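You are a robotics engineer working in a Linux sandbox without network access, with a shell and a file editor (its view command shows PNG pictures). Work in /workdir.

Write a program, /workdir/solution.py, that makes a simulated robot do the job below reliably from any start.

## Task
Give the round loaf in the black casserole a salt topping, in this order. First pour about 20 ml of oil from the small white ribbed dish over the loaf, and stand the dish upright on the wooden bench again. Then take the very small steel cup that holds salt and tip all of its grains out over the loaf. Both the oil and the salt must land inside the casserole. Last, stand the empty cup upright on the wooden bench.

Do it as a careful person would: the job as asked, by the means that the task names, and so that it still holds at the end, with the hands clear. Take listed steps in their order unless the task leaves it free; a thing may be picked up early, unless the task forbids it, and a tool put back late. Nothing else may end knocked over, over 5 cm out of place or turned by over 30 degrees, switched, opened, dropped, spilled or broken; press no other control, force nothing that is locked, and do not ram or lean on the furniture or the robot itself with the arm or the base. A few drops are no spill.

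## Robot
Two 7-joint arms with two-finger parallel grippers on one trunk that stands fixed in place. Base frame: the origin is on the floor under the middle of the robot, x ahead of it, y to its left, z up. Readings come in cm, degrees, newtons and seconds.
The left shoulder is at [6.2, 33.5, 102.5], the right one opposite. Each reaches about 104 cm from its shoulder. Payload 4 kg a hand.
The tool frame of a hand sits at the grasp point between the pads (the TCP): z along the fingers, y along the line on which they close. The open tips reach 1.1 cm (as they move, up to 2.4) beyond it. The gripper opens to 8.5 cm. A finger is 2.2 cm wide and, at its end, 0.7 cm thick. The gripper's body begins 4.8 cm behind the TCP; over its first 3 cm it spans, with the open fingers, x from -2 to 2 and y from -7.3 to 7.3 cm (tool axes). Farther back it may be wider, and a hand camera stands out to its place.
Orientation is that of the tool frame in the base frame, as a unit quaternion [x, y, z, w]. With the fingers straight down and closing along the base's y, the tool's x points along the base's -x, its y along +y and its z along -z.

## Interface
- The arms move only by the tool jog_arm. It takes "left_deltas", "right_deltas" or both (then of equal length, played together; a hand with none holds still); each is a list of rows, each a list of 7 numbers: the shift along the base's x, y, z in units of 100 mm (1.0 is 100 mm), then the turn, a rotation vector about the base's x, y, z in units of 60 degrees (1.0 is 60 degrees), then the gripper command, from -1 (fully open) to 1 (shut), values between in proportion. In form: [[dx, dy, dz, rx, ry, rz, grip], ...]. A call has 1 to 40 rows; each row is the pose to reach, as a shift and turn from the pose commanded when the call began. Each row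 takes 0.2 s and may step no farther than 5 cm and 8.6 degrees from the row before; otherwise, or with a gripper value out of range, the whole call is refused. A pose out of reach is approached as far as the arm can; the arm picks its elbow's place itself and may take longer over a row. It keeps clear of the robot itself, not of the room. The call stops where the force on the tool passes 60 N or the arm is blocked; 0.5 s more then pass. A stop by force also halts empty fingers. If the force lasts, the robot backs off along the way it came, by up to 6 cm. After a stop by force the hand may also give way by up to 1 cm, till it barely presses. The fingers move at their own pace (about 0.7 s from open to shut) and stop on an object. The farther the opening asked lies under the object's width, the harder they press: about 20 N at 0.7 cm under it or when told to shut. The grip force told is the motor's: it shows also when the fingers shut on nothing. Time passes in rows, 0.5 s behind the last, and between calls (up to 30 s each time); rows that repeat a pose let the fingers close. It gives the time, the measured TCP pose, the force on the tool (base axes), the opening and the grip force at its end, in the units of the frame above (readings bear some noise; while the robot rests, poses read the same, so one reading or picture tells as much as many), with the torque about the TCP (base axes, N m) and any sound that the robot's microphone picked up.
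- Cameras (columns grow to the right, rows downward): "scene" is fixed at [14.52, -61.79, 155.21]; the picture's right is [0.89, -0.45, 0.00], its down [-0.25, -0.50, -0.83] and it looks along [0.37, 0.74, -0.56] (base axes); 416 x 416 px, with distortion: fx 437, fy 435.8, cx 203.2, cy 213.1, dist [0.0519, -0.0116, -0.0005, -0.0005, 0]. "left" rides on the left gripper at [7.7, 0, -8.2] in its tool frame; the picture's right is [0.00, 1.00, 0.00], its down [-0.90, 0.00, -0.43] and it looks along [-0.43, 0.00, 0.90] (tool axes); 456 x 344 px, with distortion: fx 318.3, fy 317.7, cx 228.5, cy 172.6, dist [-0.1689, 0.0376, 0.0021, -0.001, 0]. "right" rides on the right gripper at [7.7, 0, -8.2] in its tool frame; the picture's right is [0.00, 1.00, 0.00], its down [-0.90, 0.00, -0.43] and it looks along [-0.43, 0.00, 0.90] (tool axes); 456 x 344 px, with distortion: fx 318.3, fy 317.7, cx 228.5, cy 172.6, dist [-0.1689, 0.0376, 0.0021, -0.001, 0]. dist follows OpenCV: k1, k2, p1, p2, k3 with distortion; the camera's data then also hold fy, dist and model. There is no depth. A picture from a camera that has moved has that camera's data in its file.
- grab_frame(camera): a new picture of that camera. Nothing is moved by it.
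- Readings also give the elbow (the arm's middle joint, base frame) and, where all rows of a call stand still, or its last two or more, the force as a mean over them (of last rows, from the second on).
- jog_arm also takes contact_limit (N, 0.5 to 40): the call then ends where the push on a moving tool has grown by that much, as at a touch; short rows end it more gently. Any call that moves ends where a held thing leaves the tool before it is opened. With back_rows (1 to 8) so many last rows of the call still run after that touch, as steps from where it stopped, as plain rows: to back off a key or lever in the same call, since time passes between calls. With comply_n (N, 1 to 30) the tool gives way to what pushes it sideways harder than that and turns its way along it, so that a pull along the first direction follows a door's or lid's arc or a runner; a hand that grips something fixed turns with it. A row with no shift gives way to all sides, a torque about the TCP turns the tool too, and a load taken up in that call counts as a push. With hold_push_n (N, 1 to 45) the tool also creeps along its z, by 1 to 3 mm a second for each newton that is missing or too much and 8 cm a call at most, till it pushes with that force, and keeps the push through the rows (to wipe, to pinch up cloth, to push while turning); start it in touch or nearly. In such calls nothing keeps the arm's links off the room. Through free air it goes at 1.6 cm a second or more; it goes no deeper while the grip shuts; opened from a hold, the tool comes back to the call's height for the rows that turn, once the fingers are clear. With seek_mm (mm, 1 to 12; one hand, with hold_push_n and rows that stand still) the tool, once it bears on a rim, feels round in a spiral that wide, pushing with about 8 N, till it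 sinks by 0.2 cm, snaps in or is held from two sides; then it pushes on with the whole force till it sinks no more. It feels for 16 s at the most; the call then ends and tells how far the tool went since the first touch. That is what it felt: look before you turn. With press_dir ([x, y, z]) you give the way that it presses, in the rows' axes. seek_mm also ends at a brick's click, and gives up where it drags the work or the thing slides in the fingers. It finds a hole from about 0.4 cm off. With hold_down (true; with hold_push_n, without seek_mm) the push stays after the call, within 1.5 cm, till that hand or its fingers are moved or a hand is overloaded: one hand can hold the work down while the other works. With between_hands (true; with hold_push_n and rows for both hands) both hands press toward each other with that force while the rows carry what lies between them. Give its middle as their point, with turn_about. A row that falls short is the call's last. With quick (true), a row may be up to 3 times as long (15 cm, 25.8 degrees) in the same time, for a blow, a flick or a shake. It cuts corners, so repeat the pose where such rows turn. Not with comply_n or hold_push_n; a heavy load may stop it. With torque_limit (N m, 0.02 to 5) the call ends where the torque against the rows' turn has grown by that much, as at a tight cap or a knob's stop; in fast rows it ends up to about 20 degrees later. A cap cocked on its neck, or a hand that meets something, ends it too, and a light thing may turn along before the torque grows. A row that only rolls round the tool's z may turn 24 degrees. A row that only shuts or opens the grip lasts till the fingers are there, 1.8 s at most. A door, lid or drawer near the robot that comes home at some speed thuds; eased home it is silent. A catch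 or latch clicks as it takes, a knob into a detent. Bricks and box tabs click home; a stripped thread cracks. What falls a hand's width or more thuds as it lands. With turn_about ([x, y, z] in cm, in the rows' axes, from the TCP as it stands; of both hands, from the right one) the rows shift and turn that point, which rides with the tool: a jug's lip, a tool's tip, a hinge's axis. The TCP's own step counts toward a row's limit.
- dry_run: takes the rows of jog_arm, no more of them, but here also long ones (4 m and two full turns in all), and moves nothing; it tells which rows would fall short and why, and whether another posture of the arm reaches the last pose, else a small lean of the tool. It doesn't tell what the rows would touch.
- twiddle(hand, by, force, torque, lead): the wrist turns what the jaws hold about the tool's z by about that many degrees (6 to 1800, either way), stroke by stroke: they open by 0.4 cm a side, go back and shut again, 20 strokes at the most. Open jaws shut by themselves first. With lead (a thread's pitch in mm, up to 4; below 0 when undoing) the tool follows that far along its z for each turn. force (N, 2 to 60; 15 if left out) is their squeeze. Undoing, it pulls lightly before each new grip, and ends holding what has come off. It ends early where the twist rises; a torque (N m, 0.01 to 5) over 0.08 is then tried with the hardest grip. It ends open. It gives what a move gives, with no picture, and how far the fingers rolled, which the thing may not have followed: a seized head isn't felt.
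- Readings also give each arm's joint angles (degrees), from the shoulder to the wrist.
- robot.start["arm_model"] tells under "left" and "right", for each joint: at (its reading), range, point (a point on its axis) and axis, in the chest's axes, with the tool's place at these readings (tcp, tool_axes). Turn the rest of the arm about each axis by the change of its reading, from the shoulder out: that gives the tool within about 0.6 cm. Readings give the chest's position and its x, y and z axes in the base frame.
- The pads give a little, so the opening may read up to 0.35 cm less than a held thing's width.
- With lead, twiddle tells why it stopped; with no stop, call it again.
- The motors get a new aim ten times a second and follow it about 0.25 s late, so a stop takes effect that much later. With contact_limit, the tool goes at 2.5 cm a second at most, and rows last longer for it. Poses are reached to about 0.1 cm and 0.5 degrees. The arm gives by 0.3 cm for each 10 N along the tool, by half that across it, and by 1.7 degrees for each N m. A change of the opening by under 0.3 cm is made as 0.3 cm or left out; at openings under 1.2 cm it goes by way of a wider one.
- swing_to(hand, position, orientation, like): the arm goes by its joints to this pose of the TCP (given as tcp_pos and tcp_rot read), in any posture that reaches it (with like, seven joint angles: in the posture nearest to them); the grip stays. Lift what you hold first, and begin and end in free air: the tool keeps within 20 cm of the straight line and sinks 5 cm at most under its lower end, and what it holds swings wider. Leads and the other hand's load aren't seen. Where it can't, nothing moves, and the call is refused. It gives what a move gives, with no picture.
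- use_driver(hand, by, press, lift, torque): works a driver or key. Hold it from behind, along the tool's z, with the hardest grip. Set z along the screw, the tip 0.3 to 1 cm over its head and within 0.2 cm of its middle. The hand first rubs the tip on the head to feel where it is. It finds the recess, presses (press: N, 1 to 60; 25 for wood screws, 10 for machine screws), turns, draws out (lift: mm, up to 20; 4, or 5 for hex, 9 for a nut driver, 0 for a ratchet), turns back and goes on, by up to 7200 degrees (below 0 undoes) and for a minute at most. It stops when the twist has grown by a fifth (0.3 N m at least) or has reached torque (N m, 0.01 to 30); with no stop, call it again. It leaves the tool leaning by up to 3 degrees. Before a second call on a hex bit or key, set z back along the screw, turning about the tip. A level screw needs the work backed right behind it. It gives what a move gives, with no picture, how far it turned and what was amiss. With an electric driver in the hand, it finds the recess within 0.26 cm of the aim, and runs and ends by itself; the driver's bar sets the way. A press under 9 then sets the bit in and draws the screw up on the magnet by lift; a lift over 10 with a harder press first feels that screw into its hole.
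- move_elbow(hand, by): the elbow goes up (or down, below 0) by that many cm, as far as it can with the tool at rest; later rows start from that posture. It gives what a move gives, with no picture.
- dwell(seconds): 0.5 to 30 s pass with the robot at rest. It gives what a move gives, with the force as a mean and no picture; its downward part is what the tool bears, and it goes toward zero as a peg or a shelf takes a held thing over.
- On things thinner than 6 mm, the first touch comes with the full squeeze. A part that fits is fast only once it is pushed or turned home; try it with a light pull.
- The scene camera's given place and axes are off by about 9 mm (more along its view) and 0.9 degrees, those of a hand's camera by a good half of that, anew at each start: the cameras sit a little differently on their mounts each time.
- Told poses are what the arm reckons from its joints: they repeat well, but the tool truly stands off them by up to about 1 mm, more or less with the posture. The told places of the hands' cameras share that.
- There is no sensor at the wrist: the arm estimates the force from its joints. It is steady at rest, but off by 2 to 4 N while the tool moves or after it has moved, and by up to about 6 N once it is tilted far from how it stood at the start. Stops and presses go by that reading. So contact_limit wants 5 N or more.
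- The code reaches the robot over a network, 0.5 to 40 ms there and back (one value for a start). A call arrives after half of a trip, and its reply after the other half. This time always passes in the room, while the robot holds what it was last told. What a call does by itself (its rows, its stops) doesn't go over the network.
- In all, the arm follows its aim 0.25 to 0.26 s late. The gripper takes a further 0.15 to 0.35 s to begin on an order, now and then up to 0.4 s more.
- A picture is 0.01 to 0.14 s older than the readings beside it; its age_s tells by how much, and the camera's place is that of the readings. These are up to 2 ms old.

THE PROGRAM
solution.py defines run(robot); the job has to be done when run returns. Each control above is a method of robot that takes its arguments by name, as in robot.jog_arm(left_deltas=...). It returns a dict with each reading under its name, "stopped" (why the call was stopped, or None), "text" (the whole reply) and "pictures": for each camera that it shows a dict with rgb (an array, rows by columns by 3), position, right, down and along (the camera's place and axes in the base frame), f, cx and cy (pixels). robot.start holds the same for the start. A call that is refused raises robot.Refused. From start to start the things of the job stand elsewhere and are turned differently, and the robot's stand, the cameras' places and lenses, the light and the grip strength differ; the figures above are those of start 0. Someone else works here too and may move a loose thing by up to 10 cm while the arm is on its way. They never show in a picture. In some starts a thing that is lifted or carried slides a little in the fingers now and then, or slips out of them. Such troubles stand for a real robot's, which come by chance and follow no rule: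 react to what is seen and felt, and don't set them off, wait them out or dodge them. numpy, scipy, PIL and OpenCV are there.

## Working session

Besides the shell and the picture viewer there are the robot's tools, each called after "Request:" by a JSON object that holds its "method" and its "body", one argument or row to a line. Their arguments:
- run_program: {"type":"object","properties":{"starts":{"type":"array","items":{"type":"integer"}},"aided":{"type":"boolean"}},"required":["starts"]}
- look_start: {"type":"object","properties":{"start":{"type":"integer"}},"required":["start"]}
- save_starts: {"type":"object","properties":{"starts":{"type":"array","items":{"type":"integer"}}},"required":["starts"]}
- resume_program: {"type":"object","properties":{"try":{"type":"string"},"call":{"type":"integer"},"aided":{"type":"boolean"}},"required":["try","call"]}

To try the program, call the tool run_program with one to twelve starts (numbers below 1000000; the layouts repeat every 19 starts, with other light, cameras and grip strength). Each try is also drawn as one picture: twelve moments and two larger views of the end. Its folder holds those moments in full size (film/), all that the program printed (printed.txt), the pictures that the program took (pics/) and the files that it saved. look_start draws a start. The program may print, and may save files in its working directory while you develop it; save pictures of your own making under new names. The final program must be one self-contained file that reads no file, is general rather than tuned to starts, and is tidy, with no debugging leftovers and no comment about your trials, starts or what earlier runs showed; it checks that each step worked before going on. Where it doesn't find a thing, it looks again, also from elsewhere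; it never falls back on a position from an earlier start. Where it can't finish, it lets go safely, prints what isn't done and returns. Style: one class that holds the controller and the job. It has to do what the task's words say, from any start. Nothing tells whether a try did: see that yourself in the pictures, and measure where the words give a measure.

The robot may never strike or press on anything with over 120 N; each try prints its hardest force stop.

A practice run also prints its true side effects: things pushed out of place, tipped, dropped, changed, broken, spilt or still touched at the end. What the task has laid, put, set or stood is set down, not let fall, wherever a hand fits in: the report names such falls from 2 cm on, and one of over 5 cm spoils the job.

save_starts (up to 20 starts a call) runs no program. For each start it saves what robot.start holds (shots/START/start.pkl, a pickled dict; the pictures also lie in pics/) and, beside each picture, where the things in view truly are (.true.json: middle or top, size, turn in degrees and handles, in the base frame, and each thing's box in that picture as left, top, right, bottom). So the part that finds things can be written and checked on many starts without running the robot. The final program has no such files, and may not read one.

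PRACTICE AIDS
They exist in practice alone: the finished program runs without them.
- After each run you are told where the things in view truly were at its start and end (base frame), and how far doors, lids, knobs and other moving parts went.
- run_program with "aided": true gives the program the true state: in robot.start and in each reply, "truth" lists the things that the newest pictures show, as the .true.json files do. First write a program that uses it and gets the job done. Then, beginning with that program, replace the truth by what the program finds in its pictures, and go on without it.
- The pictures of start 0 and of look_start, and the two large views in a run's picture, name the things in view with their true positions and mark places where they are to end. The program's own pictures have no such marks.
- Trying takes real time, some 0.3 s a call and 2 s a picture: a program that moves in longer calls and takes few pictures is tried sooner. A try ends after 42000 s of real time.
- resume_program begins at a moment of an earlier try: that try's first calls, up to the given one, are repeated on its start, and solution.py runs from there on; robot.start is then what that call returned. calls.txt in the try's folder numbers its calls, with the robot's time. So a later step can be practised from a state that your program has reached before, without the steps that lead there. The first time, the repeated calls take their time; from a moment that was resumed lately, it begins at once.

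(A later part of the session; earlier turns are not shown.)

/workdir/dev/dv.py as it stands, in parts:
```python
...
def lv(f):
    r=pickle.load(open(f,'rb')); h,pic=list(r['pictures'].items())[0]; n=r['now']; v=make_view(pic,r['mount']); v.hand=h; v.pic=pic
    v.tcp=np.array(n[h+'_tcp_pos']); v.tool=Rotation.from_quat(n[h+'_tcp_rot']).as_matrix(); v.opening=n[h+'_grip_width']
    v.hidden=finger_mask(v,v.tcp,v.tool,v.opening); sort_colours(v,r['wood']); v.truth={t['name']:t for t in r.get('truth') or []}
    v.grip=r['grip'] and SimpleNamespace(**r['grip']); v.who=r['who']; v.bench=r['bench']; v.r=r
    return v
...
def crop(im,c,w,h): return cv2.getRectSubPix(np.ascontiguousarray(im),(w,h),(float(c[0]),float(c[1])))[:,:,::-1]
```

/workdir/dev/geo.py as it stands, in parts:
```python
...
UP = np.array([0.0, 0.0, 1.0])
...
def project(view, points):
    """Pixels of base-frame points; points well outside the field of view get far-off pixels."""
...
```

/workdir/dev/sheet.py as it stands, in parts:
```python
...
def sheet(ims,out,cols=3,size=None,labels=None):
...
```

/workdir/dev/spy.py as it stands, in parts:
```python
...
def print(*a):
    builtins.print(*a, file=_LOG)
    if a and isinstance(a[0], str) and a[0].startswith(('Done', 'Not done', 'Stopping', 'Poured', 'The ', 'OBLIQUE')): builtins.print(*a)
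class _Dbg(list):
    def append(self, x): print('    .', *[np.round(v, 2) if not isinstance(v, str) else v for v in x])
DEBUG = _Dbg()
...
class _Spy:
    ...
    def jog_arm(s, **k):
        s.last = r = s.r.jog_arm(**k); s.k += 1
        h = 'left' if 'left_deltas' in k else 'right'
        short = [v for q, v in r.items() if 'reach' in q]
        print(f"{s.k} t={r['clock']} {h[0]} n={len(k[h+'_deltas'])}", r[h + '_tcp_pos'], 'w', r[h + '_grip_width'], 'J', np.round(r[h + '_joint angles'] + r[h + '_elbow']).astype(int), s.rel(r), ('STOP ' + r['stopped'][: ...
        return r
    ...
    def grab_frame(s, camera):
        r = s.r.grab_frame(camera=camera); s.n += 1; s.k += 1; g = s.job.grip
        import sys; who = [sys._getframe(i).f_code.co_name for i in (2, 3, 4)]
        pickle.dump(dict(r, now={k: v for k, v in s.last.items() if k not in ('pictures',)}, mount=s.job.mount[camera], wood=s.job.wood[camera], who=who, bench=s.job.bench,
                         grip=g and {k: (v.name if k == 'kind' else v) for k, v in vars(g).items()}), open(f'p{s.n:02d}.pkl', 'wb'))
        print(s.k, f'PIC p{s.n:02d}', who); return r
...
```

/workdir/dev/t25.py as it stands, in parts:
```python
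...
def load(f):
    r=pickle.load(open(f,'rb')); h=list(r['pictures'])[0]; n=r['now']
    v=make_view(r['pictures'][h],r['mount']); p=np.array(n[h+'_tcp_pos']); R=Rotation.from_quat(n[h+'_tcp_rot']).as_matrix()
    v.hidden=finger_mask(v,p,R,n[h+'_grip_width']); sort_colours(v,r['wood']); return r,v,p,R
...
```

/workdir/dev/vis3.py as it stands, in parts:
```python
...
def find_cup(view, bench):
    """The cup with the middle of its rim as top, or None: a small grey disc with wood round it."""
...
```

```bash
cd /workdir && cat dev/vis2.py dev/vis3.py dev/spy.py dev/sum.sh dev/dv.py
```

```text
# ---------------------------------------------------------------- the oil dish

DISH_RIM, DISH_BEAD, DISH_HEIGHT, DISH_FLOOR = 4.25, 0.25, 4.6, 3.75
DISH_WALL = ([-DISH_FLOOR, -1.1, -0.7, 0.0], [3.75, 3.88, 4.0, 4.05])


def wall_radius(z):
    """Inner radius of the dish at a height counted from its top."""
    return np.interp(z, *DISH_WALL)


def oil_volume(depth, tilt=0.0):
    """Millilitres under a surface that crosses the dish's axis `depth` below its top."""
    z = -DISH_FLOOR * (np.arange(1000) + 0.5) / 1000
    r = wall_radius(z)
    cut = np.clip((z + depth) / max(np.tan(np.radians(tilt)), 1e-3) / r, -1, 1)
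    return float((r * r * (np.arccos(cut) - cut * np.sqrt(1 - cut * cut))).mean() * DISH_FLOOR)


def level_for(volume, tilt):
    """The depth at which that much oil stands in the dish."""
    return brentq(lambda depth: oil_volume(depth, tilt) - max(volume, 0.1), -5, 20)


def tilt_that_keeps(volume):
    """The tilt at which the dish runs over until that much oil is left in it."""
    return brentq(lambda tilt: oil_volume(3.75 * np.tan(np.radians(tilt)), tilt) - max(volume, 3), 0, 85)


def dish_outlines(view, top, axis, depth):
    """The rim's outer edge and the oil's edge: points, and which of them the camera can see."""
    radial, _ = spokes(axis, 120)
    bead = top - DISH_BEAD * axis + DISH_RIM * radial
    sight = unit(bead - view.eye)
    out, down = (sight * radial).sum(1), -sight @ axis
    rim = bead + DISH_BEAD * unit(radial * down[:, None] + axis * out[:, None])
    z = np.full(len(radial), -depth)
    for _ in range(3):
        z = -depth - wall_radius(z) * radial[:, 2] / axis[2]
    oil = top + z[:, None] * axis + wall_radius(z)[:, None] * radial
    shows = (z > 0.15 - DISH_FLOOR) & (z < -0.3) & (out > 0.1)
    return (rim, out > -0.06), (oil, shows)


def oil_depth(view, top, axis):
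    """Rough depth of the oil: where the far wall, followed downward, first turns dark."""
    depths = np.arange(1.2, DISH_FLOOR, 0.04)
    outlines = [dish_outlines(view, top, axis, depth)[1] for depth in depths]
    pixels = project(view, [points for points, _ in outlines])
    clear = shown(view, pixels).all(0) & outlines[len(depths) // 2][1]
    darkest = np.minimum.accumulate(sample(view.rgb[..., 2], pixels[:, clear]), axis=0).sum(1)
    return depths[ndimage.gaussian_filter1d(darkest, 2, order=1).argmin()]


def fit_dish(view, state, doubt, reaches):
    """Fit the numbers x in state(x) = (top, axis, oil depth) to the edges of the rim and of the oil.

    doubt tells how far from zero each number may be; reaches how many pixels each pass searches.
    """
    blue = view.rgb[..., 2].astype(np.float32)
    x, doubt = np.zeros(len(doubt)), np.array(doubt)
    for reach in reaches:
        radial, tangents = spokes(state(x)[1], 120)
        found = []
        for (points, shows), is_oil in zip(dish_outlines(view, *state(x)), (False, True)):
            pixels, normals = outline_normals(view, points, tangents, radial)
            edges, strength = snap(blue if is_oil else -blue, pixels, normals, reach, past_glints=is_oil)
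            shows &= shown(view, pixels)
            found.append((edges, normals, shows & (strength > 2.5), shows.sum()))

        def misfits(y):
            return [((project(view, points) - edges) * normals).sum(1)[good]
                    for (points, _), (edges, normals, good, _) in zip(dish_outlines(view, *state(y)), found)]

        x = least_squares(lambda y: np.r_[soften(np.concatenate(misfits(y))), 2 * y / doubt], x, x_scale=doubt).x
    support = [(np.abs(m) < 1.5).sum() / max(f[3], 20) for m, f in zip(misfits(x), found)]
    top, axis, depth = state(x)
    return SimpleNamespace(x=x, top=top, depth=depth, rim_support=support[0], oil_support=support[1],
                           volume=oil_volume(depth, angle_between(axis, UP)))


def fit_standing_dish(view, guess, height_doubt):
    """Fit an upright dish: first its rim alone, then with the oil in it."""
    size, doubt = view.lens[0, 0] / np.linalg.norm(guess - view.eye), [1, 1, height_doubt]
    top = fit_dish(view, lambda x: (guess + x, UP, 3 * DISH_FLOOR), doubt, (0.7 * size, 0.35 * size, 3)).top
    depth = oil_depth(view, top, UP)
    return fit_dish(view, lambda x: (top + x[:3], UP, depth + x[3]), doubt + [0.5], (4, 3, 2.5))


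# ---------------------------------------------------------------- things on the bench

POT_RIM, POT_HEIGHT = 12.1, 11.1
CUP_RIM, CUP_HEIGHT, SALT_DEPTH = 2.68, 3.1, 2.25
CELL = 0.3
PLAN = np.mgrid[10:90:CELL, -80:80:CELL].transpose(1, 2, 0)


def tints(rgb):
    """Redness, yellowness and brightness of each pixel, as logarithms."""
    r, g, b = np.log(cv2.GaussianBlur(rgb, (0, 0), 1.0).astype(np.float32) + 4).transpose(2, 0, 1)
    return np.stack([r - g, g - b, g])


def wood_tint(rgb):
    """The tint of the bench in a picture that shows much of it."""
    red, yellow, bright = tint = tints(rgb)
    likely = (yellow > 0.35) & (red > 0.08) & (bright > np.median(bright)) & (rgb[..., 0] < 250)
    return np.median(tint[:, likely], axis=1)


def sort_colours(view, wood):
    """Mark the view's pixels as grey, oil or wood, judged against this camera's wood colour."""
    red, yellow, bright = tints(view.rgb) - wood[:, None, None]
    view.yellow = 100 * yellow
    view.grey = yellow < -0.25
    view.oil = (yellow > -0.15) & (red < -0.12) & (bright < 0.0) & (view.rgb[..., 0] < 240)
    view.wood = ~view.grey & ~view.oil & (bright > -0.9) & (red < 0.2)


def warmth(view):
    """Red less blue: near zero on steel and its glints, high on wood, bread and cream enamel."""
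    return view.rgb[..., 0].astype(np.float32) - view.rgb[..., 2]


def hide_drum(view, top, axis, radius, height):
    """Add a held round thing to what hides the bench in a view."""
    ring = top + (radius + 0.4) * spokes(axis, 24)[0]
    pixels = np.clip(project(view, np.r_[ring, ring - height * axis]), -2000, 2000).astype(np.int32)
    view.hidden = cv2.fillConvexPoly(view.hidden.astype(np.uint8), cv2.convexHull(pixels), 1) > 0


def plan_view(view, z, *masks):
    """Masks of the picture laid on the level plane at height z; the first result is what is seen."""
    pixels = project(view, np.dstack([PLAN, np.full(PLAN.shape[:2], z)])).astype(np.float32)
    seen, *laid = (cv2.remap(mask.astype(np.float32), pixels, None, cv2.INTER_LINEAR)
                   for mask in (~view.hidden, *masks))
    return [seen] + [layer * seen for layer in laid]


def ring_share(layer, seen, inner, outer):
    """For each cell, the share of the ring round it that the layer covers."""
    n = int(outer / CELL)
    r = CELL * np.hypot(*np.mgrid[-n:n + 1, -n:n + 1])
    ring = ((r >= inner) & (r <= outer)).astype(np.float32)
    covered, visible = (cv2.filter2D(m, -1, ring / ring.sum(), borderType=cv2.BORDER_CONSTANT)
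                        for m in (layer, seen))
    return covered / np.maximum(visible, 0.6)


def best_cells(score, z, least):
    """Up to three places where a score peaks, the best first."""
    peaks = np.argwhere((score > least) & (score == ndimage.maximum_filter(score, 15)))
    peaks = sorted(peaks, key=lambda cell: -score[tuple(cell)])[:3]
    return [np.r_[PLAN[tuple(cell)], z] for cell in peaks]


def find_pot(views, heights):
    """The middle of the casserole's rim, or None: a pale ring of that size with no wood in it."""
    best, centre = 0.25, None
    for z in heights:
        seen, grey, wood = np.mean([plan_view(view, z, view.grey, view.wood) for view in views], axis=0)
        score = (ring_share(grey, seen, POT_RIM - 1.2, POT_RIM - 0.2) - ring_share(wood, seen, 6, POT_RIM - 1)
                 - ring_share(grey, seen, POT_RIM + 0.4, POT_RIM + 1.4))
        if score.max() > best:
            best, centre = score.max(), best_cells(score, z, 0)[0]
    if centre is None:
        return None
    centre, _, support = fit_ring(views, [view.yellow for view in views], centre, UP, POT_RIM, 1.5, (9, 6, 4, 3))
    DEBUG.append(('pot', best, support))
    return centre if support > 0.35 else None


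def find_handles(views, pot):
    """The direction in which the casserole's two black handles lie."""
    azimuths = np.arange(0, 360, 3)
    points = pot + 14.6 * heading(azimuths) - 1.2 * UP
    dark = sum((sample(view.rgb[..., 0], project(view, points)) < 70) & shown(view, project(view, points))
               for view in views)
    both_ends = ndimage.gaussian_filter1d(dark.reshape(2, -1).sum(0).astype(float), 4, mode="wrap")
    return heading(azimuths[both_ends.argmax()])


def floor_is_bare(view, top):
    """Whether the standing cup's floor is an even grey, with no pale grain on it."""
    x, y = np.mgrid[-1.3:1.31:0.05, -1.3:1.31:0.05]
    pixels = project(view, top + np.stack([x, y, 0 * x + 0.3 - CUP_HEIGHT], -1))
    floor = (np.hypot(x, y) <= 1.3) & shown(view, pixels)
    if floor.mean() < 0.6:
        return False
    blur = 0.06 * view.lens[0, 0] / np.linalg.norm(top - view.eye)
    bright = np.log(sample(cv2.GaussianBlur(view.rgb.mean(2), (0, 0), blur), pixels[floor]) + 15)
    shading = np.stack([x ** 0, x, y, x * x, x * y, y * y], -1)[floor]
    specks = bright - shading @ np.linalg.lstsq(shading, bright, rcond=None)[0]
    DEBUG.append(('specks', specks.max()))
    return specks.max() < 0.15


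def find_cup(view, bench):
    """The cup with the middle of its rim as top, or None: a small grey disc with wood round it."""
    z = bench + CUP_HEIGHT
    seen, grey, wood = plan_view(view, z, view.grey, view.wood)
    score = ring_share(grey, seen, 0, CUP_RIM - 0.4) * ring_share(wood, seen, CUP_RIM + 0.2, CUP_RIM + 1.0)
    for guess in best_cells(score, z, 0.35):
        size = view.lens[0, 0] / np.linalg.norm(guess - view.eye)
        top, _, support = fit_ring([view], [warmth(view)], guess, UP, CUP_RIM, [1, 1, 0.4],
                                   (0.6 * size, 0.3 * size, 3, 3))
        DEBUG.append(('cup', score.max(), support))
        if support > 0.6 and abs(top[2] - z) < 1.2:
            return SimpleNamespace(top=top, depth=SALT_DEPTH, empty=floor_is_bare(view, top))
    return None


def find_dish(view, bench):
    """The dish as fit_dish gives it, or None: a white ring round oil, with wood outside."""
    z = bench + DISH_HEIGHT
    seen, grey, wood, oil = plan_view(view, z, view.grey, view.wood, view.oil)
    score = (ring_share(grey, seen, DISH_RIM - 0.3, DISH_RIM + 0.2)
             * ring_share(wood, seen, DISH_RIM + 0.5, DISH_RIM + 1.2)
             * np.minimum(ring_share(oil, seen, 0, DISH_RIM - 0.6) / 0.15, 1))
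    for guess in best_cells(score, z, 0.15):
        dish = fit_standing_dish(view, guess, 0.4)
        DEBUG.append(('dish', score.max(), dish.rim_support, dish.oil_support))
        if dish.rim_support > 0.6 and abs(dish.top[2] - z) < 1.2:
            return dish
    return None


def fit_held_cup(view, top, axis):
    """The top and the axis of a cup that has shifted a little from these, and the share of its rim that fits."""
    image = warmth(view) + 0.25 * view.rgb[..., 0]
    shifts = np.mgrid[-1.6:1.61:0.16, -1.6:1.61:0.16, -2.1:0.61:0.3].reshape(3, -1).T
    scores = circle_scores(view, image, top + shifts, 0 * shifts + axis, CUP_RIM)
    guess = top + shifts[(scores - 2 * np.linalg.norm(shifts, axis=1)).argmax()]
    return fit_ring([view], [image], guess, axis, CUP_RIM, 0.5, (7, 4, 3), lean_doubt=6)


# ======== development only
import pickle, time, builtins
_LOG = open('log.txt', 'w', buffering=1) 
def print(*a):
    builtins.print(*a, file=_LOG)
    if a and isinstance(a[0], str) and a[0].startswith(('Done', 'Not done', 'Stopping', 'Poured', 'The ', 'OBLIQUE')): builtins.print(*a)
class _Dbg(list):
    def append(self, x): print('    .', *[np.round(v, 2) if not isinstance(v, str) else v for v in x])
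DEBUG = _Dbg()
np.set_printoptions(suppress=True, linewidth=170, precision=2)
def _truth(r):
    return {t['name']: t for t in r.get('truth') or []}
class _Spy:
    def __init__(s, r): s.r = r; s.start = r.start; s.Refused = r.Refused; s.n = 0; s.last = r.start; s.job = None; s.k = 0
    def rel(s, r):
        g = s.job.grip; out = ''
        if g is None or s.job.jaws[g.hand] != 1: return out
        T = _truth(r); n, h = ('oil dish', 2.3) if g.kind is DISH else ('steel measuring cup', 1.55)
        if n in T:
            p = np.array(s.last[g.hand + '_tcp_pos']); R = Rotation.from_quat(s.last[g.hand + '_tcp_rot']).as_matrix()
            out = f"TRUE mid {(np.array(T[n]['centre']) - p) @ R} tilt {T[n]['tilt']} | est mid {g.top - h * g.axis} tilt {angle_between(R @ g.axis, UP):.1f}"
        return out
    def jog_arm(s, **k):
        s.last = r = s.r.jog_arm(**k); s.k += 1
        h = 'left' if 'left_deltas' in k else 'right'
        short = [v for q, v in r.items() if 'reach' in q]
        print(f"{s.k} t={r['clock']} {h[0]} n={len(k[h+'_deltas'])}", r[h + '_tcp_pos'], 'w', r[h + '_grip_width'], 'J', np.round(r[h + '_joint angles'] + r[h + '_elbow']).astype(int), s.rel(r), ('STOP ' + r['stopped'][:110] + str(r[h+'_force'])) if r['stopped'] else '', short or '', r.get('sound') or r.get('sounds') or '')
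        return r
    def dry_run(s, **k):
        r = s.r.dry_run(**k); s.k += 1; print(s.k, 'dry', [v[:150] for q, v in r.items() if 'short' in q]); return r
    def dwell(s, **k):
        s.last = r = s.r.dwell(**k); s.k += 1; return r
    def grab_frame(s, camera):
        r = s.r.grab_frame(camera=camera); s.n += 1; s.k += 1; g = s.job.grip
        import sys; who = [sys._getframe(i).f_code.co_name for i in (2, 3, 4)]
        pickle.dump(dict(r, now={k: v for k, v in s.last.items() if k not in ('pictures',)}, mount=s.job.mount[camera], wood=s.job.wood[camera], who=who, bench=s.job.bench,
                         grip=g and {k: (v.name if k == 'kind' else v) for k, v in vars(g).items()}), open(f'p{s.n:02d}.pkl', 'wb'))
        print(s.k, f'PIC p{s.n:02d}', who); return r
def run(robot):
    spy = _Spy(robot); job = spy.job = SaltTopping(spy)
    take0 = job.take
    def take(kind, guess):
        t = take0(kind, guess); g = job.grip
        print('GRIP', kind.name, t.top, round(getattr(t, 'volume', 0), 1), 'az', round(azimuth_of(g.axes[:, 0])), 'side', g.side, 'room', round(g.room, 2), 'w', job.opening(g.hand), 'force', job.now[g.hand + '_grip_force']); return t
    job.take = take
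    def oblique(guess):
        hand, dish = job.search(DISH, guess); job.map_room(dish.top, 4.5); out = []
        for az in (60, 30, 0, -30, 90, -60, -90):
            R = tool_axes(az, 50); pose = pose_with(CAMERA, dish.top + 15 * UP - 14 * heading(az), R)
            if len(out) < 2 and job.clearance([job.overhead(pose), pose], 8.5) > 2 and job.reachable(hand, [job.overhead(pose), pose]):
                job.move(hand, job.overhead(pose), pose); d = find_dish(job.look(hand), job.bench); job.move(hand, job.overhead(pose)); out.append(d and round(d.volume, 1))
        print('OBLIQUE', out); return dish.top
    do_oil = job.do_oil
    def oil(guess):
        top = oblique(guess); do_oil(top); oblique(top)
    if OBLIQUE: job.do_oil = oil
    if SALT_ONLY: job.do_oil = lambda g: None
    if PEEK:
        park0 = job.park
        def park(hand):
            if len(job.undone) < 3 and hand == 'left': job.search(CUP, job.pose(hand)[0])
            park0(hand)
        job.park = park
    job.run()
OBLIQUE = SALT_ONLY = PEEK = False
for d in "$@"; do echo -n "== $d"; grep -E "GRIP|OBLIQUE|poured|Poured|STOP|PEEK|\. cup seat|specks|\. measure|held dish|Stopping|Not done|Error|error|approached|dry \['" $d/log.txt | sed -e 's/ J \[[^]]*\]//' -e 's/^    \. //' -e 's/^held dish \([0-9.]*\) \([0-9.]*\) \[[^]]*\] \(\[[^]]*\]\).*/seat \1 \2 \3/' -e 's/^GRIP the //' -e 's/^[0-9]* dry .*/dry-short/' -e 's/TRUE.*STOP/STOP/' -e 's/  */ /g' | cut -c1-120 | awk '/^(oil dish|salt cup)/{printf "\n"} {printf "%s; ",$0} END{print ""}'; done
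import sys,pickle,glob; sys.path.insert(0,'dev')
exec(''.join(open(f'dev/{n}.py').read() for n in('geo','vis1','vis2','vis3','job'))); DEBUG=[]
from sheet import sheet
np.set_printoptions(suppress=True,linewidth=170,precision=2)
def lv(f):
    r=pickle.load(open(f,'rb')); h,pic=list(r['pictures'].items())[0]; n=r['now']; v=make_view(pic,r['mount']); v.hand=h; v.pic=pic
    v.tcp=np.array(n[h+'_tcp_pos']); v.tool=Rotation.from_quat(n[h+'_tcp_rot']).as_matrix(); v.opening=n[h+'_grip_width']
    v.hidden=finger_mask(v,v.tcp,v.tool,v.opening); sort_colours(v,r['wood']); v.truth={t['name']:t for t in r.get('truth') or []}
    v.grip=r['grip'] and SimpleNamespace(**r['grip']); v.who=r['who']; v.bench=r['bench']; v.r=r
    return v
def dots(im,px,col,k):
    for q in px: cv2.circle(im,tuple(np.round((q+.5)*k-.5).astype(int).tolist()),1,col,-1)
def big(v,k=2): return cv2.resize(v.rgb,None,fx=k,fy=k,interpolation=cv2.INTER_CUBIC)
def showdish(v,f,k=2):
    im=big(v,k)
    for (P,ok),col in zip(dish_outlines(v,f.top,f.axis,f.depth),((255,0,0),(0,255,255))):
        px=project(v,P); dots(im,px[ok&shown(v,px)],col,k)
    return im
def crop(im,c,w,h): return cv2.getRectSubPix(np.ascontiguousarray(im),(w,h),(float(c[0]),float(c[1])))[:,:,::-1]
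```

```bash
cd /workdir && sh dev/sum.sh runs/025_start101 runs/025_start110 runs/025_start103 runs/025_start105; cat dev/sheet.py; cat dev/t27.py; grep -B2 -A1 specks runs/025_start101/log.txt | cut -c1-140 | grep -E "PIC|specks"
```

```text
== runs/025_start101specks 0.39; OBLIQUE []; 
oil dish [ 53.75 -16.2 91.66] 74.2 az 15 side -1 room 3.07 w 0.72 force 35.5; measure 0.96 0.77 74.08; seat 0.96 0.79 [ 2.19 -0.95 -0.13]; seat 0.98 0.88 [ 2.28 -3.5 -0.01]; seat 1.0 0.9 [ 2.29 -3.62 -0.1 ]; poured 33.79 14.23; poured 35.22 19.65; measure 0.93 0.86 55.06; Poured 19.7 ml of oil; the dish stands on the bench.; OBLIQUE []; specks 0.37; 
salt cup [42.8 30.98 89.91] 0 az -24 side -1 room 3.1 w 0.81 force 35.9; cup seat 1.0 0.27 5.07; cup seat 0.98 0.65 9.27; cup seat 0.85 0.7 6.33; cup seat 1.0 0.35 7.36; specks 0.16; specks 0.2; 
salt cup [42.63 30.66 89.92] 0 az -24 side -1 room 3.45 w 0.72 force 36.3; cup seat 1.0 0.23 2.83; cup seat 1.0 0.6 6.3; cup seat 0.86 0.66 3.46; cup seat 1.0 0.35 8.09; specks 0.15; specks 0.17; 
salt cup [42.52 30.45 89.9 ] 0 az -24 side -1 room 3.69 w 0.75 force 35.9; cup seat 1.0 0.22 2.82; cup seat 1.0 0.64 6.97; cup seat 0.82 0.71 10.73; cup seat 1.0 0.31 12.39; specks 0.16; Stopping: the cup couldn't be emptied; Not done: tip out the salt; stand the cup on the bench; 
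== runs/025_start110specks 0.34; OBLIQUE [73.7, 71.7]; 
oil dish [ 47.85 -20.16 91.65] 73.7 az 15 side -1 room 12.32 w 0.76 force 37.7; measure 1.0 0.66 73.18; seat 0.96 0.8 [ 2.17 0.88 -0.1 ]; seat 0.96 0.89 [ 2.16 0.94 -0.1 ]; seat 1.0 0.77 [ 2.09 0.95 -0.05]; poured 34.65 14.98; poured 35.85 19.91; measure 1.0 0.73 53.14; Poured 19.9 ml of oil; the dish stands on the bench.; OBLIQUE [54.1, 51.2]; specks 0.43; 
salt cup [42.31 26.51 89.88] 0 az -24 side -1 room 5.13 w 0.84 force 37.4; cup seat 1.0 0.39 3.24; cup seat 0.98 0.48 7.72; cup seat 0.82 0.55 3.42; cup seat 1.0 0.47 4.65; specks 0.39; specks 0.53; 
salt cup [42.17 26.05 89.85] 0 az -24 side -1 room 4.89 w 0.84 force 38.2; cup seat 1.0 0.37 3.22; cup seat 0.98 0.51 6.96; cup seat 0.83 0.57 3.65; cup seat 1.0 0.41 4.86; specks 0.15; specks 0.17; 
salt cup [41.94 25.66 89.89] 0 az -24 side -1 room 4.52 w 0.84 force 37.9; cup seat 1.0 0.41 3.29; cup seat 0.98 0.54 7.38; cup seat 0.86 0.54 1.87; cup seat 1.0 0.48 4.59; specks 0.16; Stopping: the cup couldn't be emptied; Not done: tip out the salt; stand the cup on the bench; 
== runs/025_start103specks 0.25; OBLIQUE [61.7, 62.3]; 
oil dish [ 47.88 -18.97 91.61] 61.2 az 15 side -1 room 13.7 w 0.7 force 32.1; measure 0.89 0.78 61.51; seat 0.97 0.78 [ 2.28 -0.87 -0.1 ]; seat 0.97 0.82 [ 2.28 -1.32 -0.1 ]; seat 1.0 0.72 [ 2.28 -3.85 -0.06]; poured 38.71 0; measure 1.0 0.69 46.19; 
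oil dish [ 47.98 -19. 91.61] 46.3 az 15 side -1 room 13.63 w 0.7 force 31.9; measure 0.91 0.67 46.45; seat 0.94 0.66 [ 2.24 -1.08 -0.12]; seat 0.97 0.82 [ 2.27 -0.76 -0.12]; seat 1.0 0.73 [ 2.26 -1.2 -0.12]; poured 38.43 0; 107 t=186.6 r n=12 [48.49, -23.1, 92.33] w 0.64 STOP stopped in row 10 (right hand): the force on the tool changed by as; measure 1.0 0.71 44.74; Poured 17.0 ml of oil; the dish stands on the bench.; OBLIQUE [45.7]; specks 0.59; 
salt cup [43.29 30.53 89.8 ] 0 az -24 side -1 room 6.9 w 0.77 force 31.8; cup seat 1.0 0.29 3.08; cup seat 0.98 0.42 5.56; cup seat 0.86 0.63 7.89; cup seat 1.0 0.4 14.37; specks 0.35; specks 0.56; 
salt cup [43.27 30.36 89.75] 0 az -24 side -1 room 7.03 w 0.8 force 31.9; cup seat 1.0 0.28 2.98; cup seat 0.96 0.36 5.08; cup seat 0.89 0.63 10.02; cup seat 1.0 0.39 14.51; specks 0.04; 
== runs/025_start105specks 0.6; OBLIQUE [80.2, 79.6]; 
oil dish [ 42.8 -10.14 91.59] 80.9 az 15 side -1 room 11.13 w 0.77 force 42.7; measure 0.94 0.85 81.04; seat 0.92 0.83 [ 2.29 0.38 -0.1 ]; seat 0.95 0.87 [ 2.32 0.25 -0.09]; seat 1.0 0.8 [ 2.31 0.72 -0.07]; poured 31.96 13.36; poured 33.55 19.72; 61 t=109.2 r n=12 [43.33, -14.37, 92.53] w 0.71 STOP stopped in row 12 (right hand): the force on the tool changed by as; measure 0.91 0.76 58.89; Poured 19.7 ml of oil; the dish stands on the bench.; OBLIQUE [59.9, 59.2]; specks 0.6; 
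salt cup [38.65 30.85 89.91] 0 az 84 side 1 room 5.52 w 0.83 force 42.5; cup seat 0.97 0.19 1.59; cup seat 0.97 0.53 7.24; cup seat 0.94 0.6 5.9; cup seat 1.0 0.26 4.45; specks 0.25; specks 0.56; 
salt cup [38.51 30.86 89.96] 0 az -9 side -1 room 2.12 w 0.8 force 43.3; cup seat 1.0 0.31 2.56; cup seat 0.98 0.59 8.37; cup seat 0.88 0.67 10.11; cup seat 1.0 0.51 7.78; specks 0.05; 
import sys,cv2,numpy as np,pickle
def sheet(ims,out,cols=3,size=None,labels=None):
    size=size or (456,344)
    t=[]
    for i,im in enumerate(ims):
        h,w=im.shape[:2]; k=min(size[0]/w,size[1]/h); im=cv2.resize(im,(int(w*k),int(h*k)),interpolation=cv2.INTER_CUBIC if k>1 else cv2.INTER_AREA)
        c=np.zeros((size[1],size[0],3),np.uint8); c[:im.shape[0],:im.shape[1]]=im
        if labels: cv2.putText(c,str(labels[i]),(4,16),0,0.5,(255,0,255),1)
        t.append(c)
    while len(t)%cols: t.append(t[0]*0)
    cv2.imwrite(out,np.vstack([np.hstack(t[i:i+cols]) for i in range(0,len(t),cols)]))
if __name__=='__main__':
    out=sys.argv[1]; cols=int(sys.argv[2]); k=float(sys.argv[3])
    sheet([cv2.imread(f) for f in sys.argv[4:]],out,cols,(int(456*k),int(344*k)),[f.split('/')[-1] for f in sys.argv[4:]])
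exec(open('dev/dv.py').read())
import time
data=[]
for d in sorted(glob.glob('runs/02[123]_*')):
    for f in sorted(glob.glob(d+'/p*.pkl')):
        v=lv(f); T=v.truth.get('steel measuring cup')
        if v.who[0]=='find_cup_seat' and T and v.opening>0.2: data.append((f,v,T))
print(len(data), data[0][2])
for MIX,LD in ((0,8),(0.3,8),(1,8),(0.3,3),(0.3,0.01)):
    E=[];t0=time.time()
    for f,v,T in data[::2]:
        t,a=v.grip.taken; top,ax,sup=fit_held_cup(v,v.tcp+v.tool@t,v.tool@a)
        E.append([*(top-1.33*ax-T['centre']),angle_between(ax,UP)-T['tilt'],sup,v.tcp[2]])
    E=np.array(E); print('==',MIX,LD,round((time.time()-t0)/len(E),2))
    for n,m in(('bench',E[:,5]<100),('level',abs(E[:,5]-105)<4),('hover',E[:,5]>110)):
        print(n,m.sum(),E[m,:5].mean(0),E[m,:5].std(0),np.abs(E[m,:4]).max(0),E[m,4].min().round(2))
    . specks 0.39
65 PIC p14 ['look_down', 'search', 'take']
    . specks 0.37
110 PIC p23 ['look_down', 'search', 'do_salt']
    . specks 0.16
112 PIC p24 ['look_down', 'search', 'take']
    . specks 0.2
158 PIC p33 ['look_down', 'search', 'do_salt']
    . specks 0.15
160 PIC p34 ['look_down', 'search', 'take']
    . specks 0.17
206 PIC p43 ['look_down', 'search', 'do_salt']
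    . specks 0.16
```

```bash
cd /workdir && cat > dev/t28.py <<'EOF'
exec(open('dev/dv.py').read())
ims=[];labs=[]
for d in sys.argv[1:]:
    for f in sorted(glob.glob(d+'/p*.pkl')):
        v=lv(f)
        if v.who[0]!='look_down' or v.hand!='left' or v.who[2]!='do_salt': continue
        DEBUG.clear(); c=find_cup(v,v.bench)
        if c is None: continue
        s=[x[1] for x in DEBUG if x[0]=='specks']
        ims.append(crop(v.rgb,project(v,c.top),64,64)); labs.append(f"{d[-3:]} {f[-7:-4]} {s[0]:.2f}")
sheet(ims,'dev/v.png',6,(256,256),labs)
EOF
python3 dev/t28.py runs/025_*
```

```text
(no output)
```

View /workdir/dev/v.png

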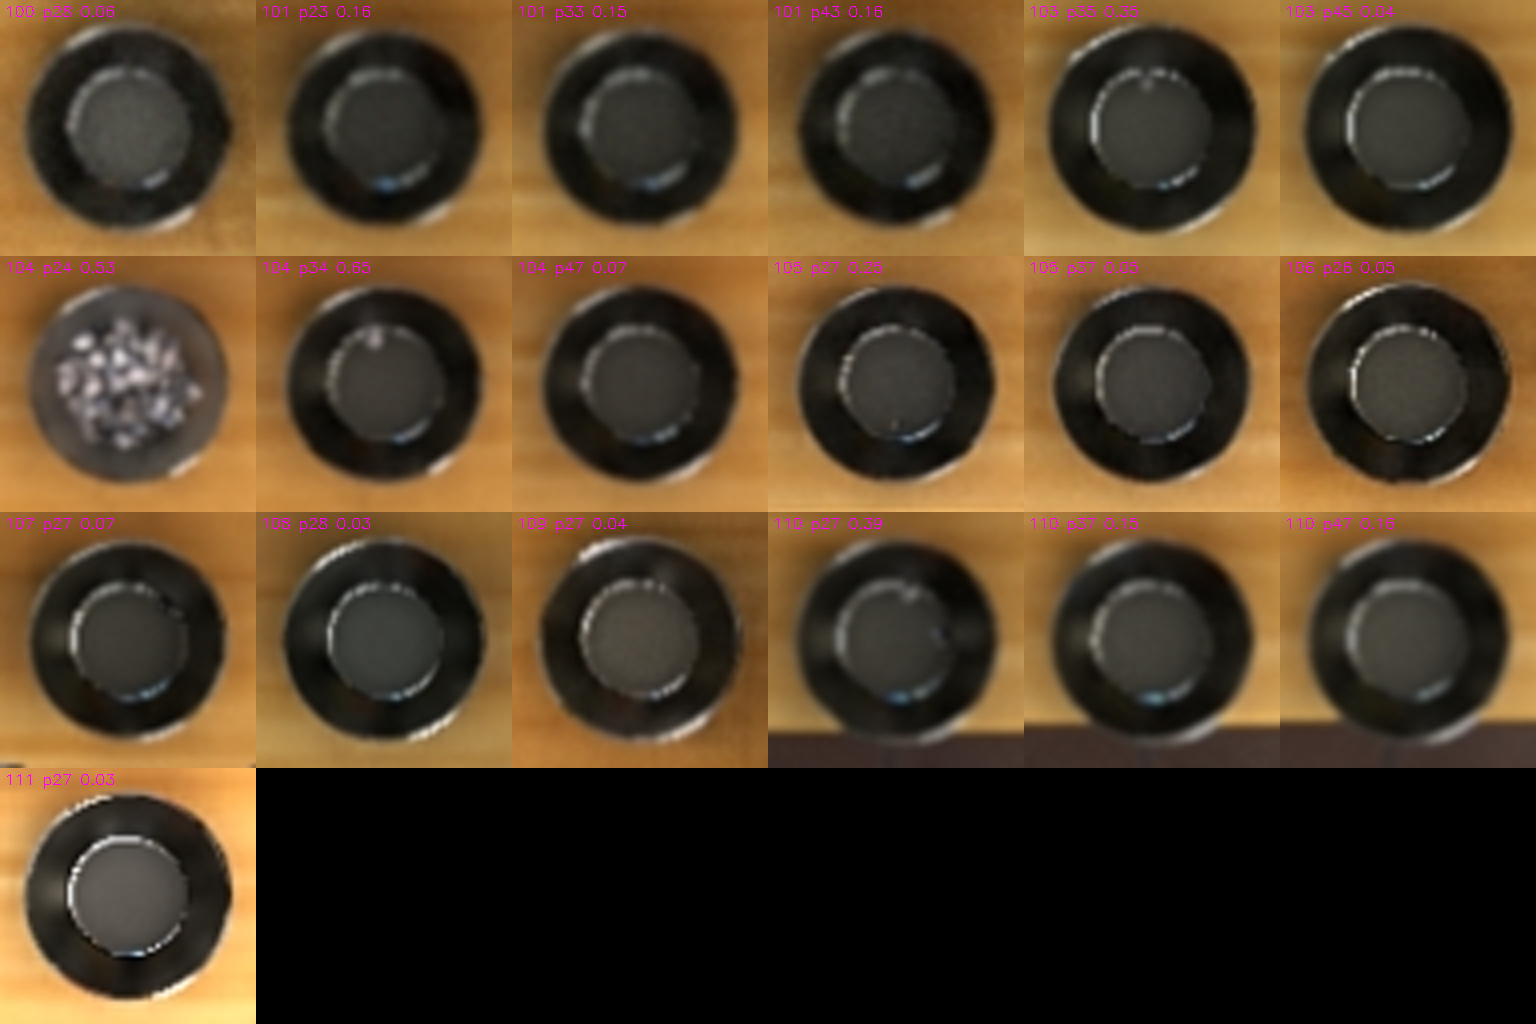

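```bash
cd /workdir && cat > dev/t29.py <<'EOF'
exec(open('dev/dv.py').read())
ims=[];labs=[]
for d,n in (('103',35),('104',34),('105',27),('110',27)):
    for k in (n-3,n-2,n-1,n+3):
        f=f'runs/025_start{d}/p{k:02d}.pkl'
        v=lv(f)
        top=v.tcp+v.tool@v.grip.top if v.opening<1.5 else v.grip.home
        ims.append(crop(v.rgb,project(v,top-1*UP),170,170)); labs.append(f"{d} {k} {v.who[0]} {v.who[1]}")
sheet(ims,'dev/v.png',4,(340,340),labs)
EOF
python3 dev/t29.py
```

```text
(no output)
```

View /workdir/dev/v.png

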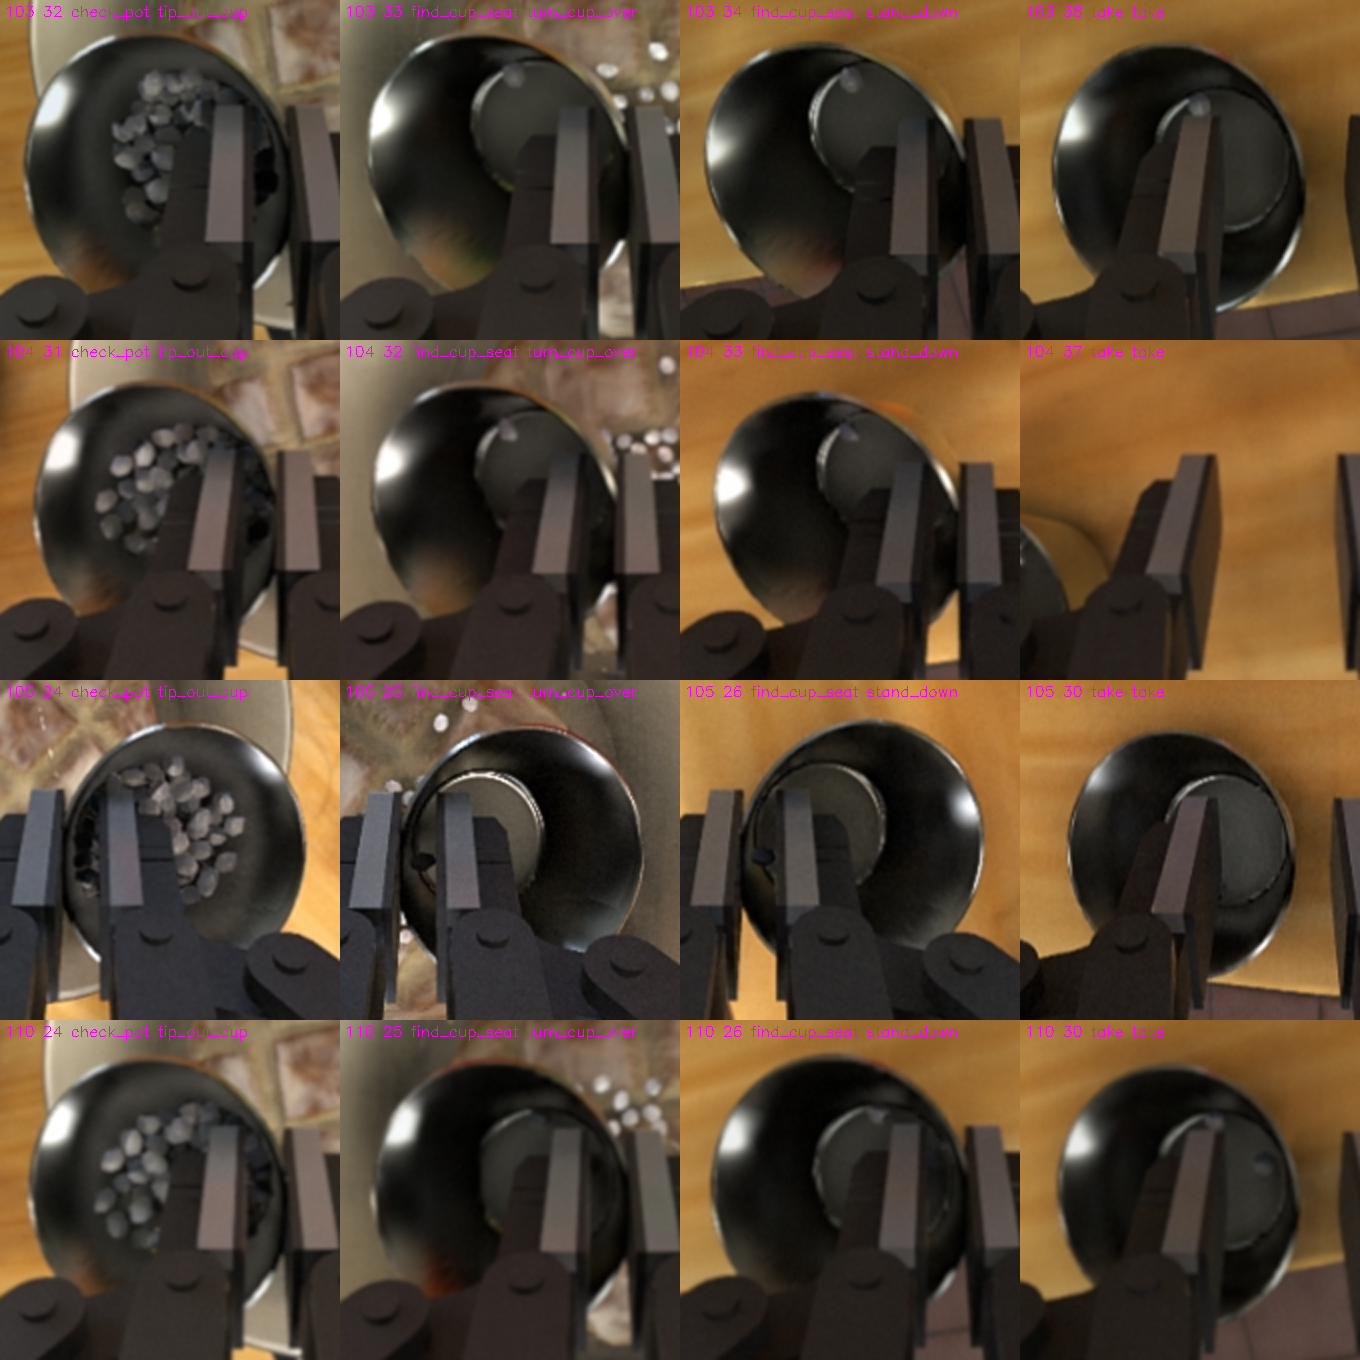

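```bash
cd /workdir && for s in 101 103 104 105 110; do echo $s; grep "'do_salt'\]" runs/025_start$s/log.txt | grep look_down; done; sed -n '108,113p' runs/025_start101/calls.txt | cut -c1-150
cat > solution.py <<'EOF'
import pickle
import numpy as np
def run(robot):
    for i, d in enumerate((8.5, 4, 4, 3)):
        n = int(d) + 1
        r = robot.jog_arm(left_deltas=[[0, 0, -d / 10 * min(k + 1, n) / n, 0, 0, 0, 0.448] for k in range(n + 1)], contact_limit=8)
        if r['stopped']:
            print(r['stopped']); break
        p = robot.grab_frame(camera='left')
        pickle.dump(dict(p, now={k: v for k, v in r.items() if k != 'pictures'}), open(f'q{i}.pkl', 'wb'))
    robot.jog_arm(left_deltas=[[0, 0, 0.3 * (k + 1), 0, 0, 0, 0.448] for k in range(6)])
EOF
```

```text
101
110 PIC p23 ['look_down', 'search', 'do_salt']
158 PIC p33 ['look_down', 'search', 'do_salt']
206 PIC p43 ['look_down', 'search', 'do_salt']
103
171 PIC p35 ['look_down', 'search', 'do_salt']
219 PIC p45 ['look_down', 'search', 'do_salt']
104
112 PIC p24 ['look_down', 'search', 'do_salt']
159 PIC p34 ['look_down', 'search', 'do_salt']
220 PIC p47 ['look_down', 'search', 'do_salt']
105
130 PIC p27 ['look_down', 'search', 'do_salt']
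178 PIC p37 ['look_down', 'search', 'do_salt']
110
130 PIC p27 ['look_down', 'search', 'do_salt']
178 PIC p37 ['look_down', 'search', 'do_salt']
226 PIC p47 ['look_down', 'search', 'do_salt']
108 199.8 s jog_arm
109 201.5 s jog_arm
110 201.5 s grab_frame
111 202.5 s jog_arm
112 202.5 s grab_frame
113 202.7 s dry_run
```

Request:
{"method": "resume_program", "body": {
  "try": "025_start105",
  "call": 130
}}

```text
start 105: the program ran to its end; ended at 242 s after 9 calls; force stops 0; side effects: none; picture: runs/026_start105/film.png
truly, at the start (base frame, cm): oil dish middle [42.7, -10.2, 89.3], turned 78.0 degrees; casserole middle [52.0, 12.0, 92.6], turned 0.0 degrees; steel measuring cup middle [38.6, 30.7, 88.5], turned -95.0 degrees; jar lid middle [45.4, 47.0, 102.7], turned -90.0 degrees; process poster board middle [74.7, 5.6, 123.0], turned -90.0 degrees; sourdough loaf middle [51.9, 12.0, 91.0]; cream mug middle [56.0, 45.4, 102.5], turned 100.0 degrees; wide starter jar middle [45.4, 47.0, 95.2], turned -90.0 degrees; recipe sign middle [71.6, -27.7, 104.0], turned -90.0 degrees; small ribbed bowl lid middle [58.6, 41.9, 96.9], turned -90.0 degrees
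truly, at the end (base frame, cm): oil dish middle [42.9, -10.2, 89.3], turned 73.0 degrees; casserole middle [52.0, 12.0, 92.6], turned 0.0 degrees; timber bench top [58.0, -50.0, 87.0], turned -90.0 degrees; steel measuring cup middle [38.4, 30.8, 88.5], turned -94.0 degrees; jar lid middle [45.4, 47.0, 102.7], turned -90.0 degrees; wide starter jar middle [45.4, 47.0, 95.2], turned -90.0 degrees; small sieve middle [45.7, -66.6, 106.5], turned -149.0 degrees; sourdough loaf middle [51.9, 12.0, 91.0]; salt jar lid middle [51.7, -42.0, 94.7], turned -90.0 degrees; salt jar middle [51.7, -42.0, 91.1], turned -90.0 degrees; flour tub lid middle [52.6, -69.2, 104.7], turned -95.0 degrees; recipe sign middle [71.6, -27.7, 104.0], turned -90.0 degrees; flour tub middle [52.6, -69.2, 95.9], turned -95.0 degrees
```

Request:
{"method": "resume_program", "body": {
  "try": "025_start110",
  "call": 130
}}

```text
start 110: the program ran to its end; ended at 250 s after 9 calls; force stops 0; side effects: none; picture: runs/027_start110/film.png
truly, at the start (base frame, cm): oil dish middle [47.7, -20.2, 89.3], turned -180.0 degrees; casserole middle [57.0, 7.0, 92.6], turned 0.0 degrees; steel measuring cup middle [42.2, 26.5, 88.5], turned -4.0 degrees; jar lid middle [50.4, 42.0, 102.7], turned -90.0 degrees; sourdough loaf middle [56.9, 7.0, 91.0]; cream mug middle [61.0, 40.4, 102.5], turned 100.0 degrees; wide starter jar middle [50.4, 42.0, 95.2], turned -90.0 degrees
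truly, at the end (base frame, cm): oil dish middle [47.7, -20.2, 89.3], turned -180.0 degrees; casserole middle [57.0, 7.0, 92.6], turned 0.0 degrees; steel measuring cup middle [42.1, 26.0, 88.5], turned -4.0 degrees; jar lid middle [50.4, 42.0, 102.7], turned -90.0 degrees; wide starter jar middle [50.4, 42.0, 95.2], turned -90.0 degrees; cream mug middle [61.0, 40.4, 102.5], turned 100.0 degrees; small ribbed bowl lid middle [63.6, 36.9, 96.9], turned -90.0 degrees; small ribbed bowl middle [63.6, 36.9, 92.2], turned -90.0 degrees; sourdough loaf middle [56.9, 7.0, 91.0]; salt jar lid middle [56.7, -47.0, 94.7], turned -90.0 degrees; salt jar middle [56.7, -47.0, 91.1], turned -90.0 degrees; flour tub lid middle [57.6, -74.2, 104.7], turned -95.0 degrees
```

Request:
{"method": "resume_program", "body": {
  "try": "025_start101",
  "call": 110
}}

```text
start 101: the program ran to its end; ended at 214 s after 9 calls; force stops 0; side effects: none; picture: runs/028_start101/film.png
truly, at the start (base frame, cm): oil dish middle [53.7, -16.2, 89.3], turned 116.0 degrees; casserole middle [52.0, 7.0, 92.6], turned 0.0 degrees; steel measuring cup middle [42.7, 31.0, 88.5], turned -137.0 degrees; jar lid middle [45.4, 42.0, 102.7], turned -90.0 degrees; cream mug middle [56.0, 40.4, 102.5], turned 100.0 degrees; sourdough loaf middle [51.9, 7.0, 91.0]; process poster board middle [74.7, 0.6, 123.0], turned -90.0 degrees; wide starter jar middle [45.4, 42.0, 95.2], turned -90.0 degrees; small ribbed bowl lid middle [58.6, 36.9, 96.9], turned -90.0 degrees; recipe sign middle [71.6, -32.7, 104.0], turned -90.0 degrees
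truly, at the end (base frame, cm): oil dish middle [53.7, -16.3, 89.3], turned 118.0 degrees; casserole middle [52.0, 7.0, 92.6], turned 0.0 degrees; timber bench top [58.0, -55.0, 87.0], turned -90.0 degrees; steel measuring cup middle [42.6, 30.7, 88.5], turned -141.0 degrees; jar lid middle [45.4, 42.0, 102.7], turned -90.0 degrees; cream mug middle [56.0, 40.4, 102.5], turned 100.0 degrees; wide starter jar middle [45.4, 42.0, 95.2], turned -90.0 degrees; small ribbed bowl lid middle [58.6, 36.9, 96.9], turned -90.0 degrees; small ribbed bowl middle [58.6, 36.9, 92.2], turned -90.0 degrees; sourdough loaf middle [51.9, 7.0, 91.0]; salt jar lid middle [51.7, -47.0, 94.7], turned -90.0 degrees; salt jar middle [51.7, -47.0, 91.1], turned -90.0 degrees; recipe sign middle [71.6, -32.7, 104.0], turned -90.0 degrees; flour tub lid middle [52.6, -74.2, 104.7], turned -95.0 degrees
```

```bash
cd /workdir && cat > dev/t30.py <<'EOF'
exec(open('dev/dv.py').read())
ims=[];labs=[]
for d,src in (('026_start105','025_start105/p27'),('027_start110','025_start110/p27'),('028_start101','025_start101/p23')):
    base=pickle.load(open(f'runs/{src}.pkl','rb'))
    fs=[f'runs/{src}.pkl']
    for f in sorted(glob.glob(f'runs/{d}/q*.pkl')):
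        r=pickle.load(open(f,'rb')); pickle.dump({**base,**r},open(f,'wb')); fs.append(f)
    for f in fs:
        v=lv(f); DEBUG.clear(); c=find_cup(v,v.bench)
        if c is None: print(f,DEBUG); ims.append(v.rgb[:,:,::-1]); labs.append('none'); continue
        s=[x[1] for x in DEBUG if x[0]=='specks']; n=int(7*318/np.linalg.norm(c.top-v.eye))
        ims.append(crop(v.rgb,project(v,c.top),n,n)); labs.append(f"{d[-3:]} h{v.eye[2]-87:.0f} {s[0]:.2f}")
sheet(ims,'dev/v.png',5,(300,300),labs)
EOF
python3 dev/t30.py
```

```text
(no output)
```

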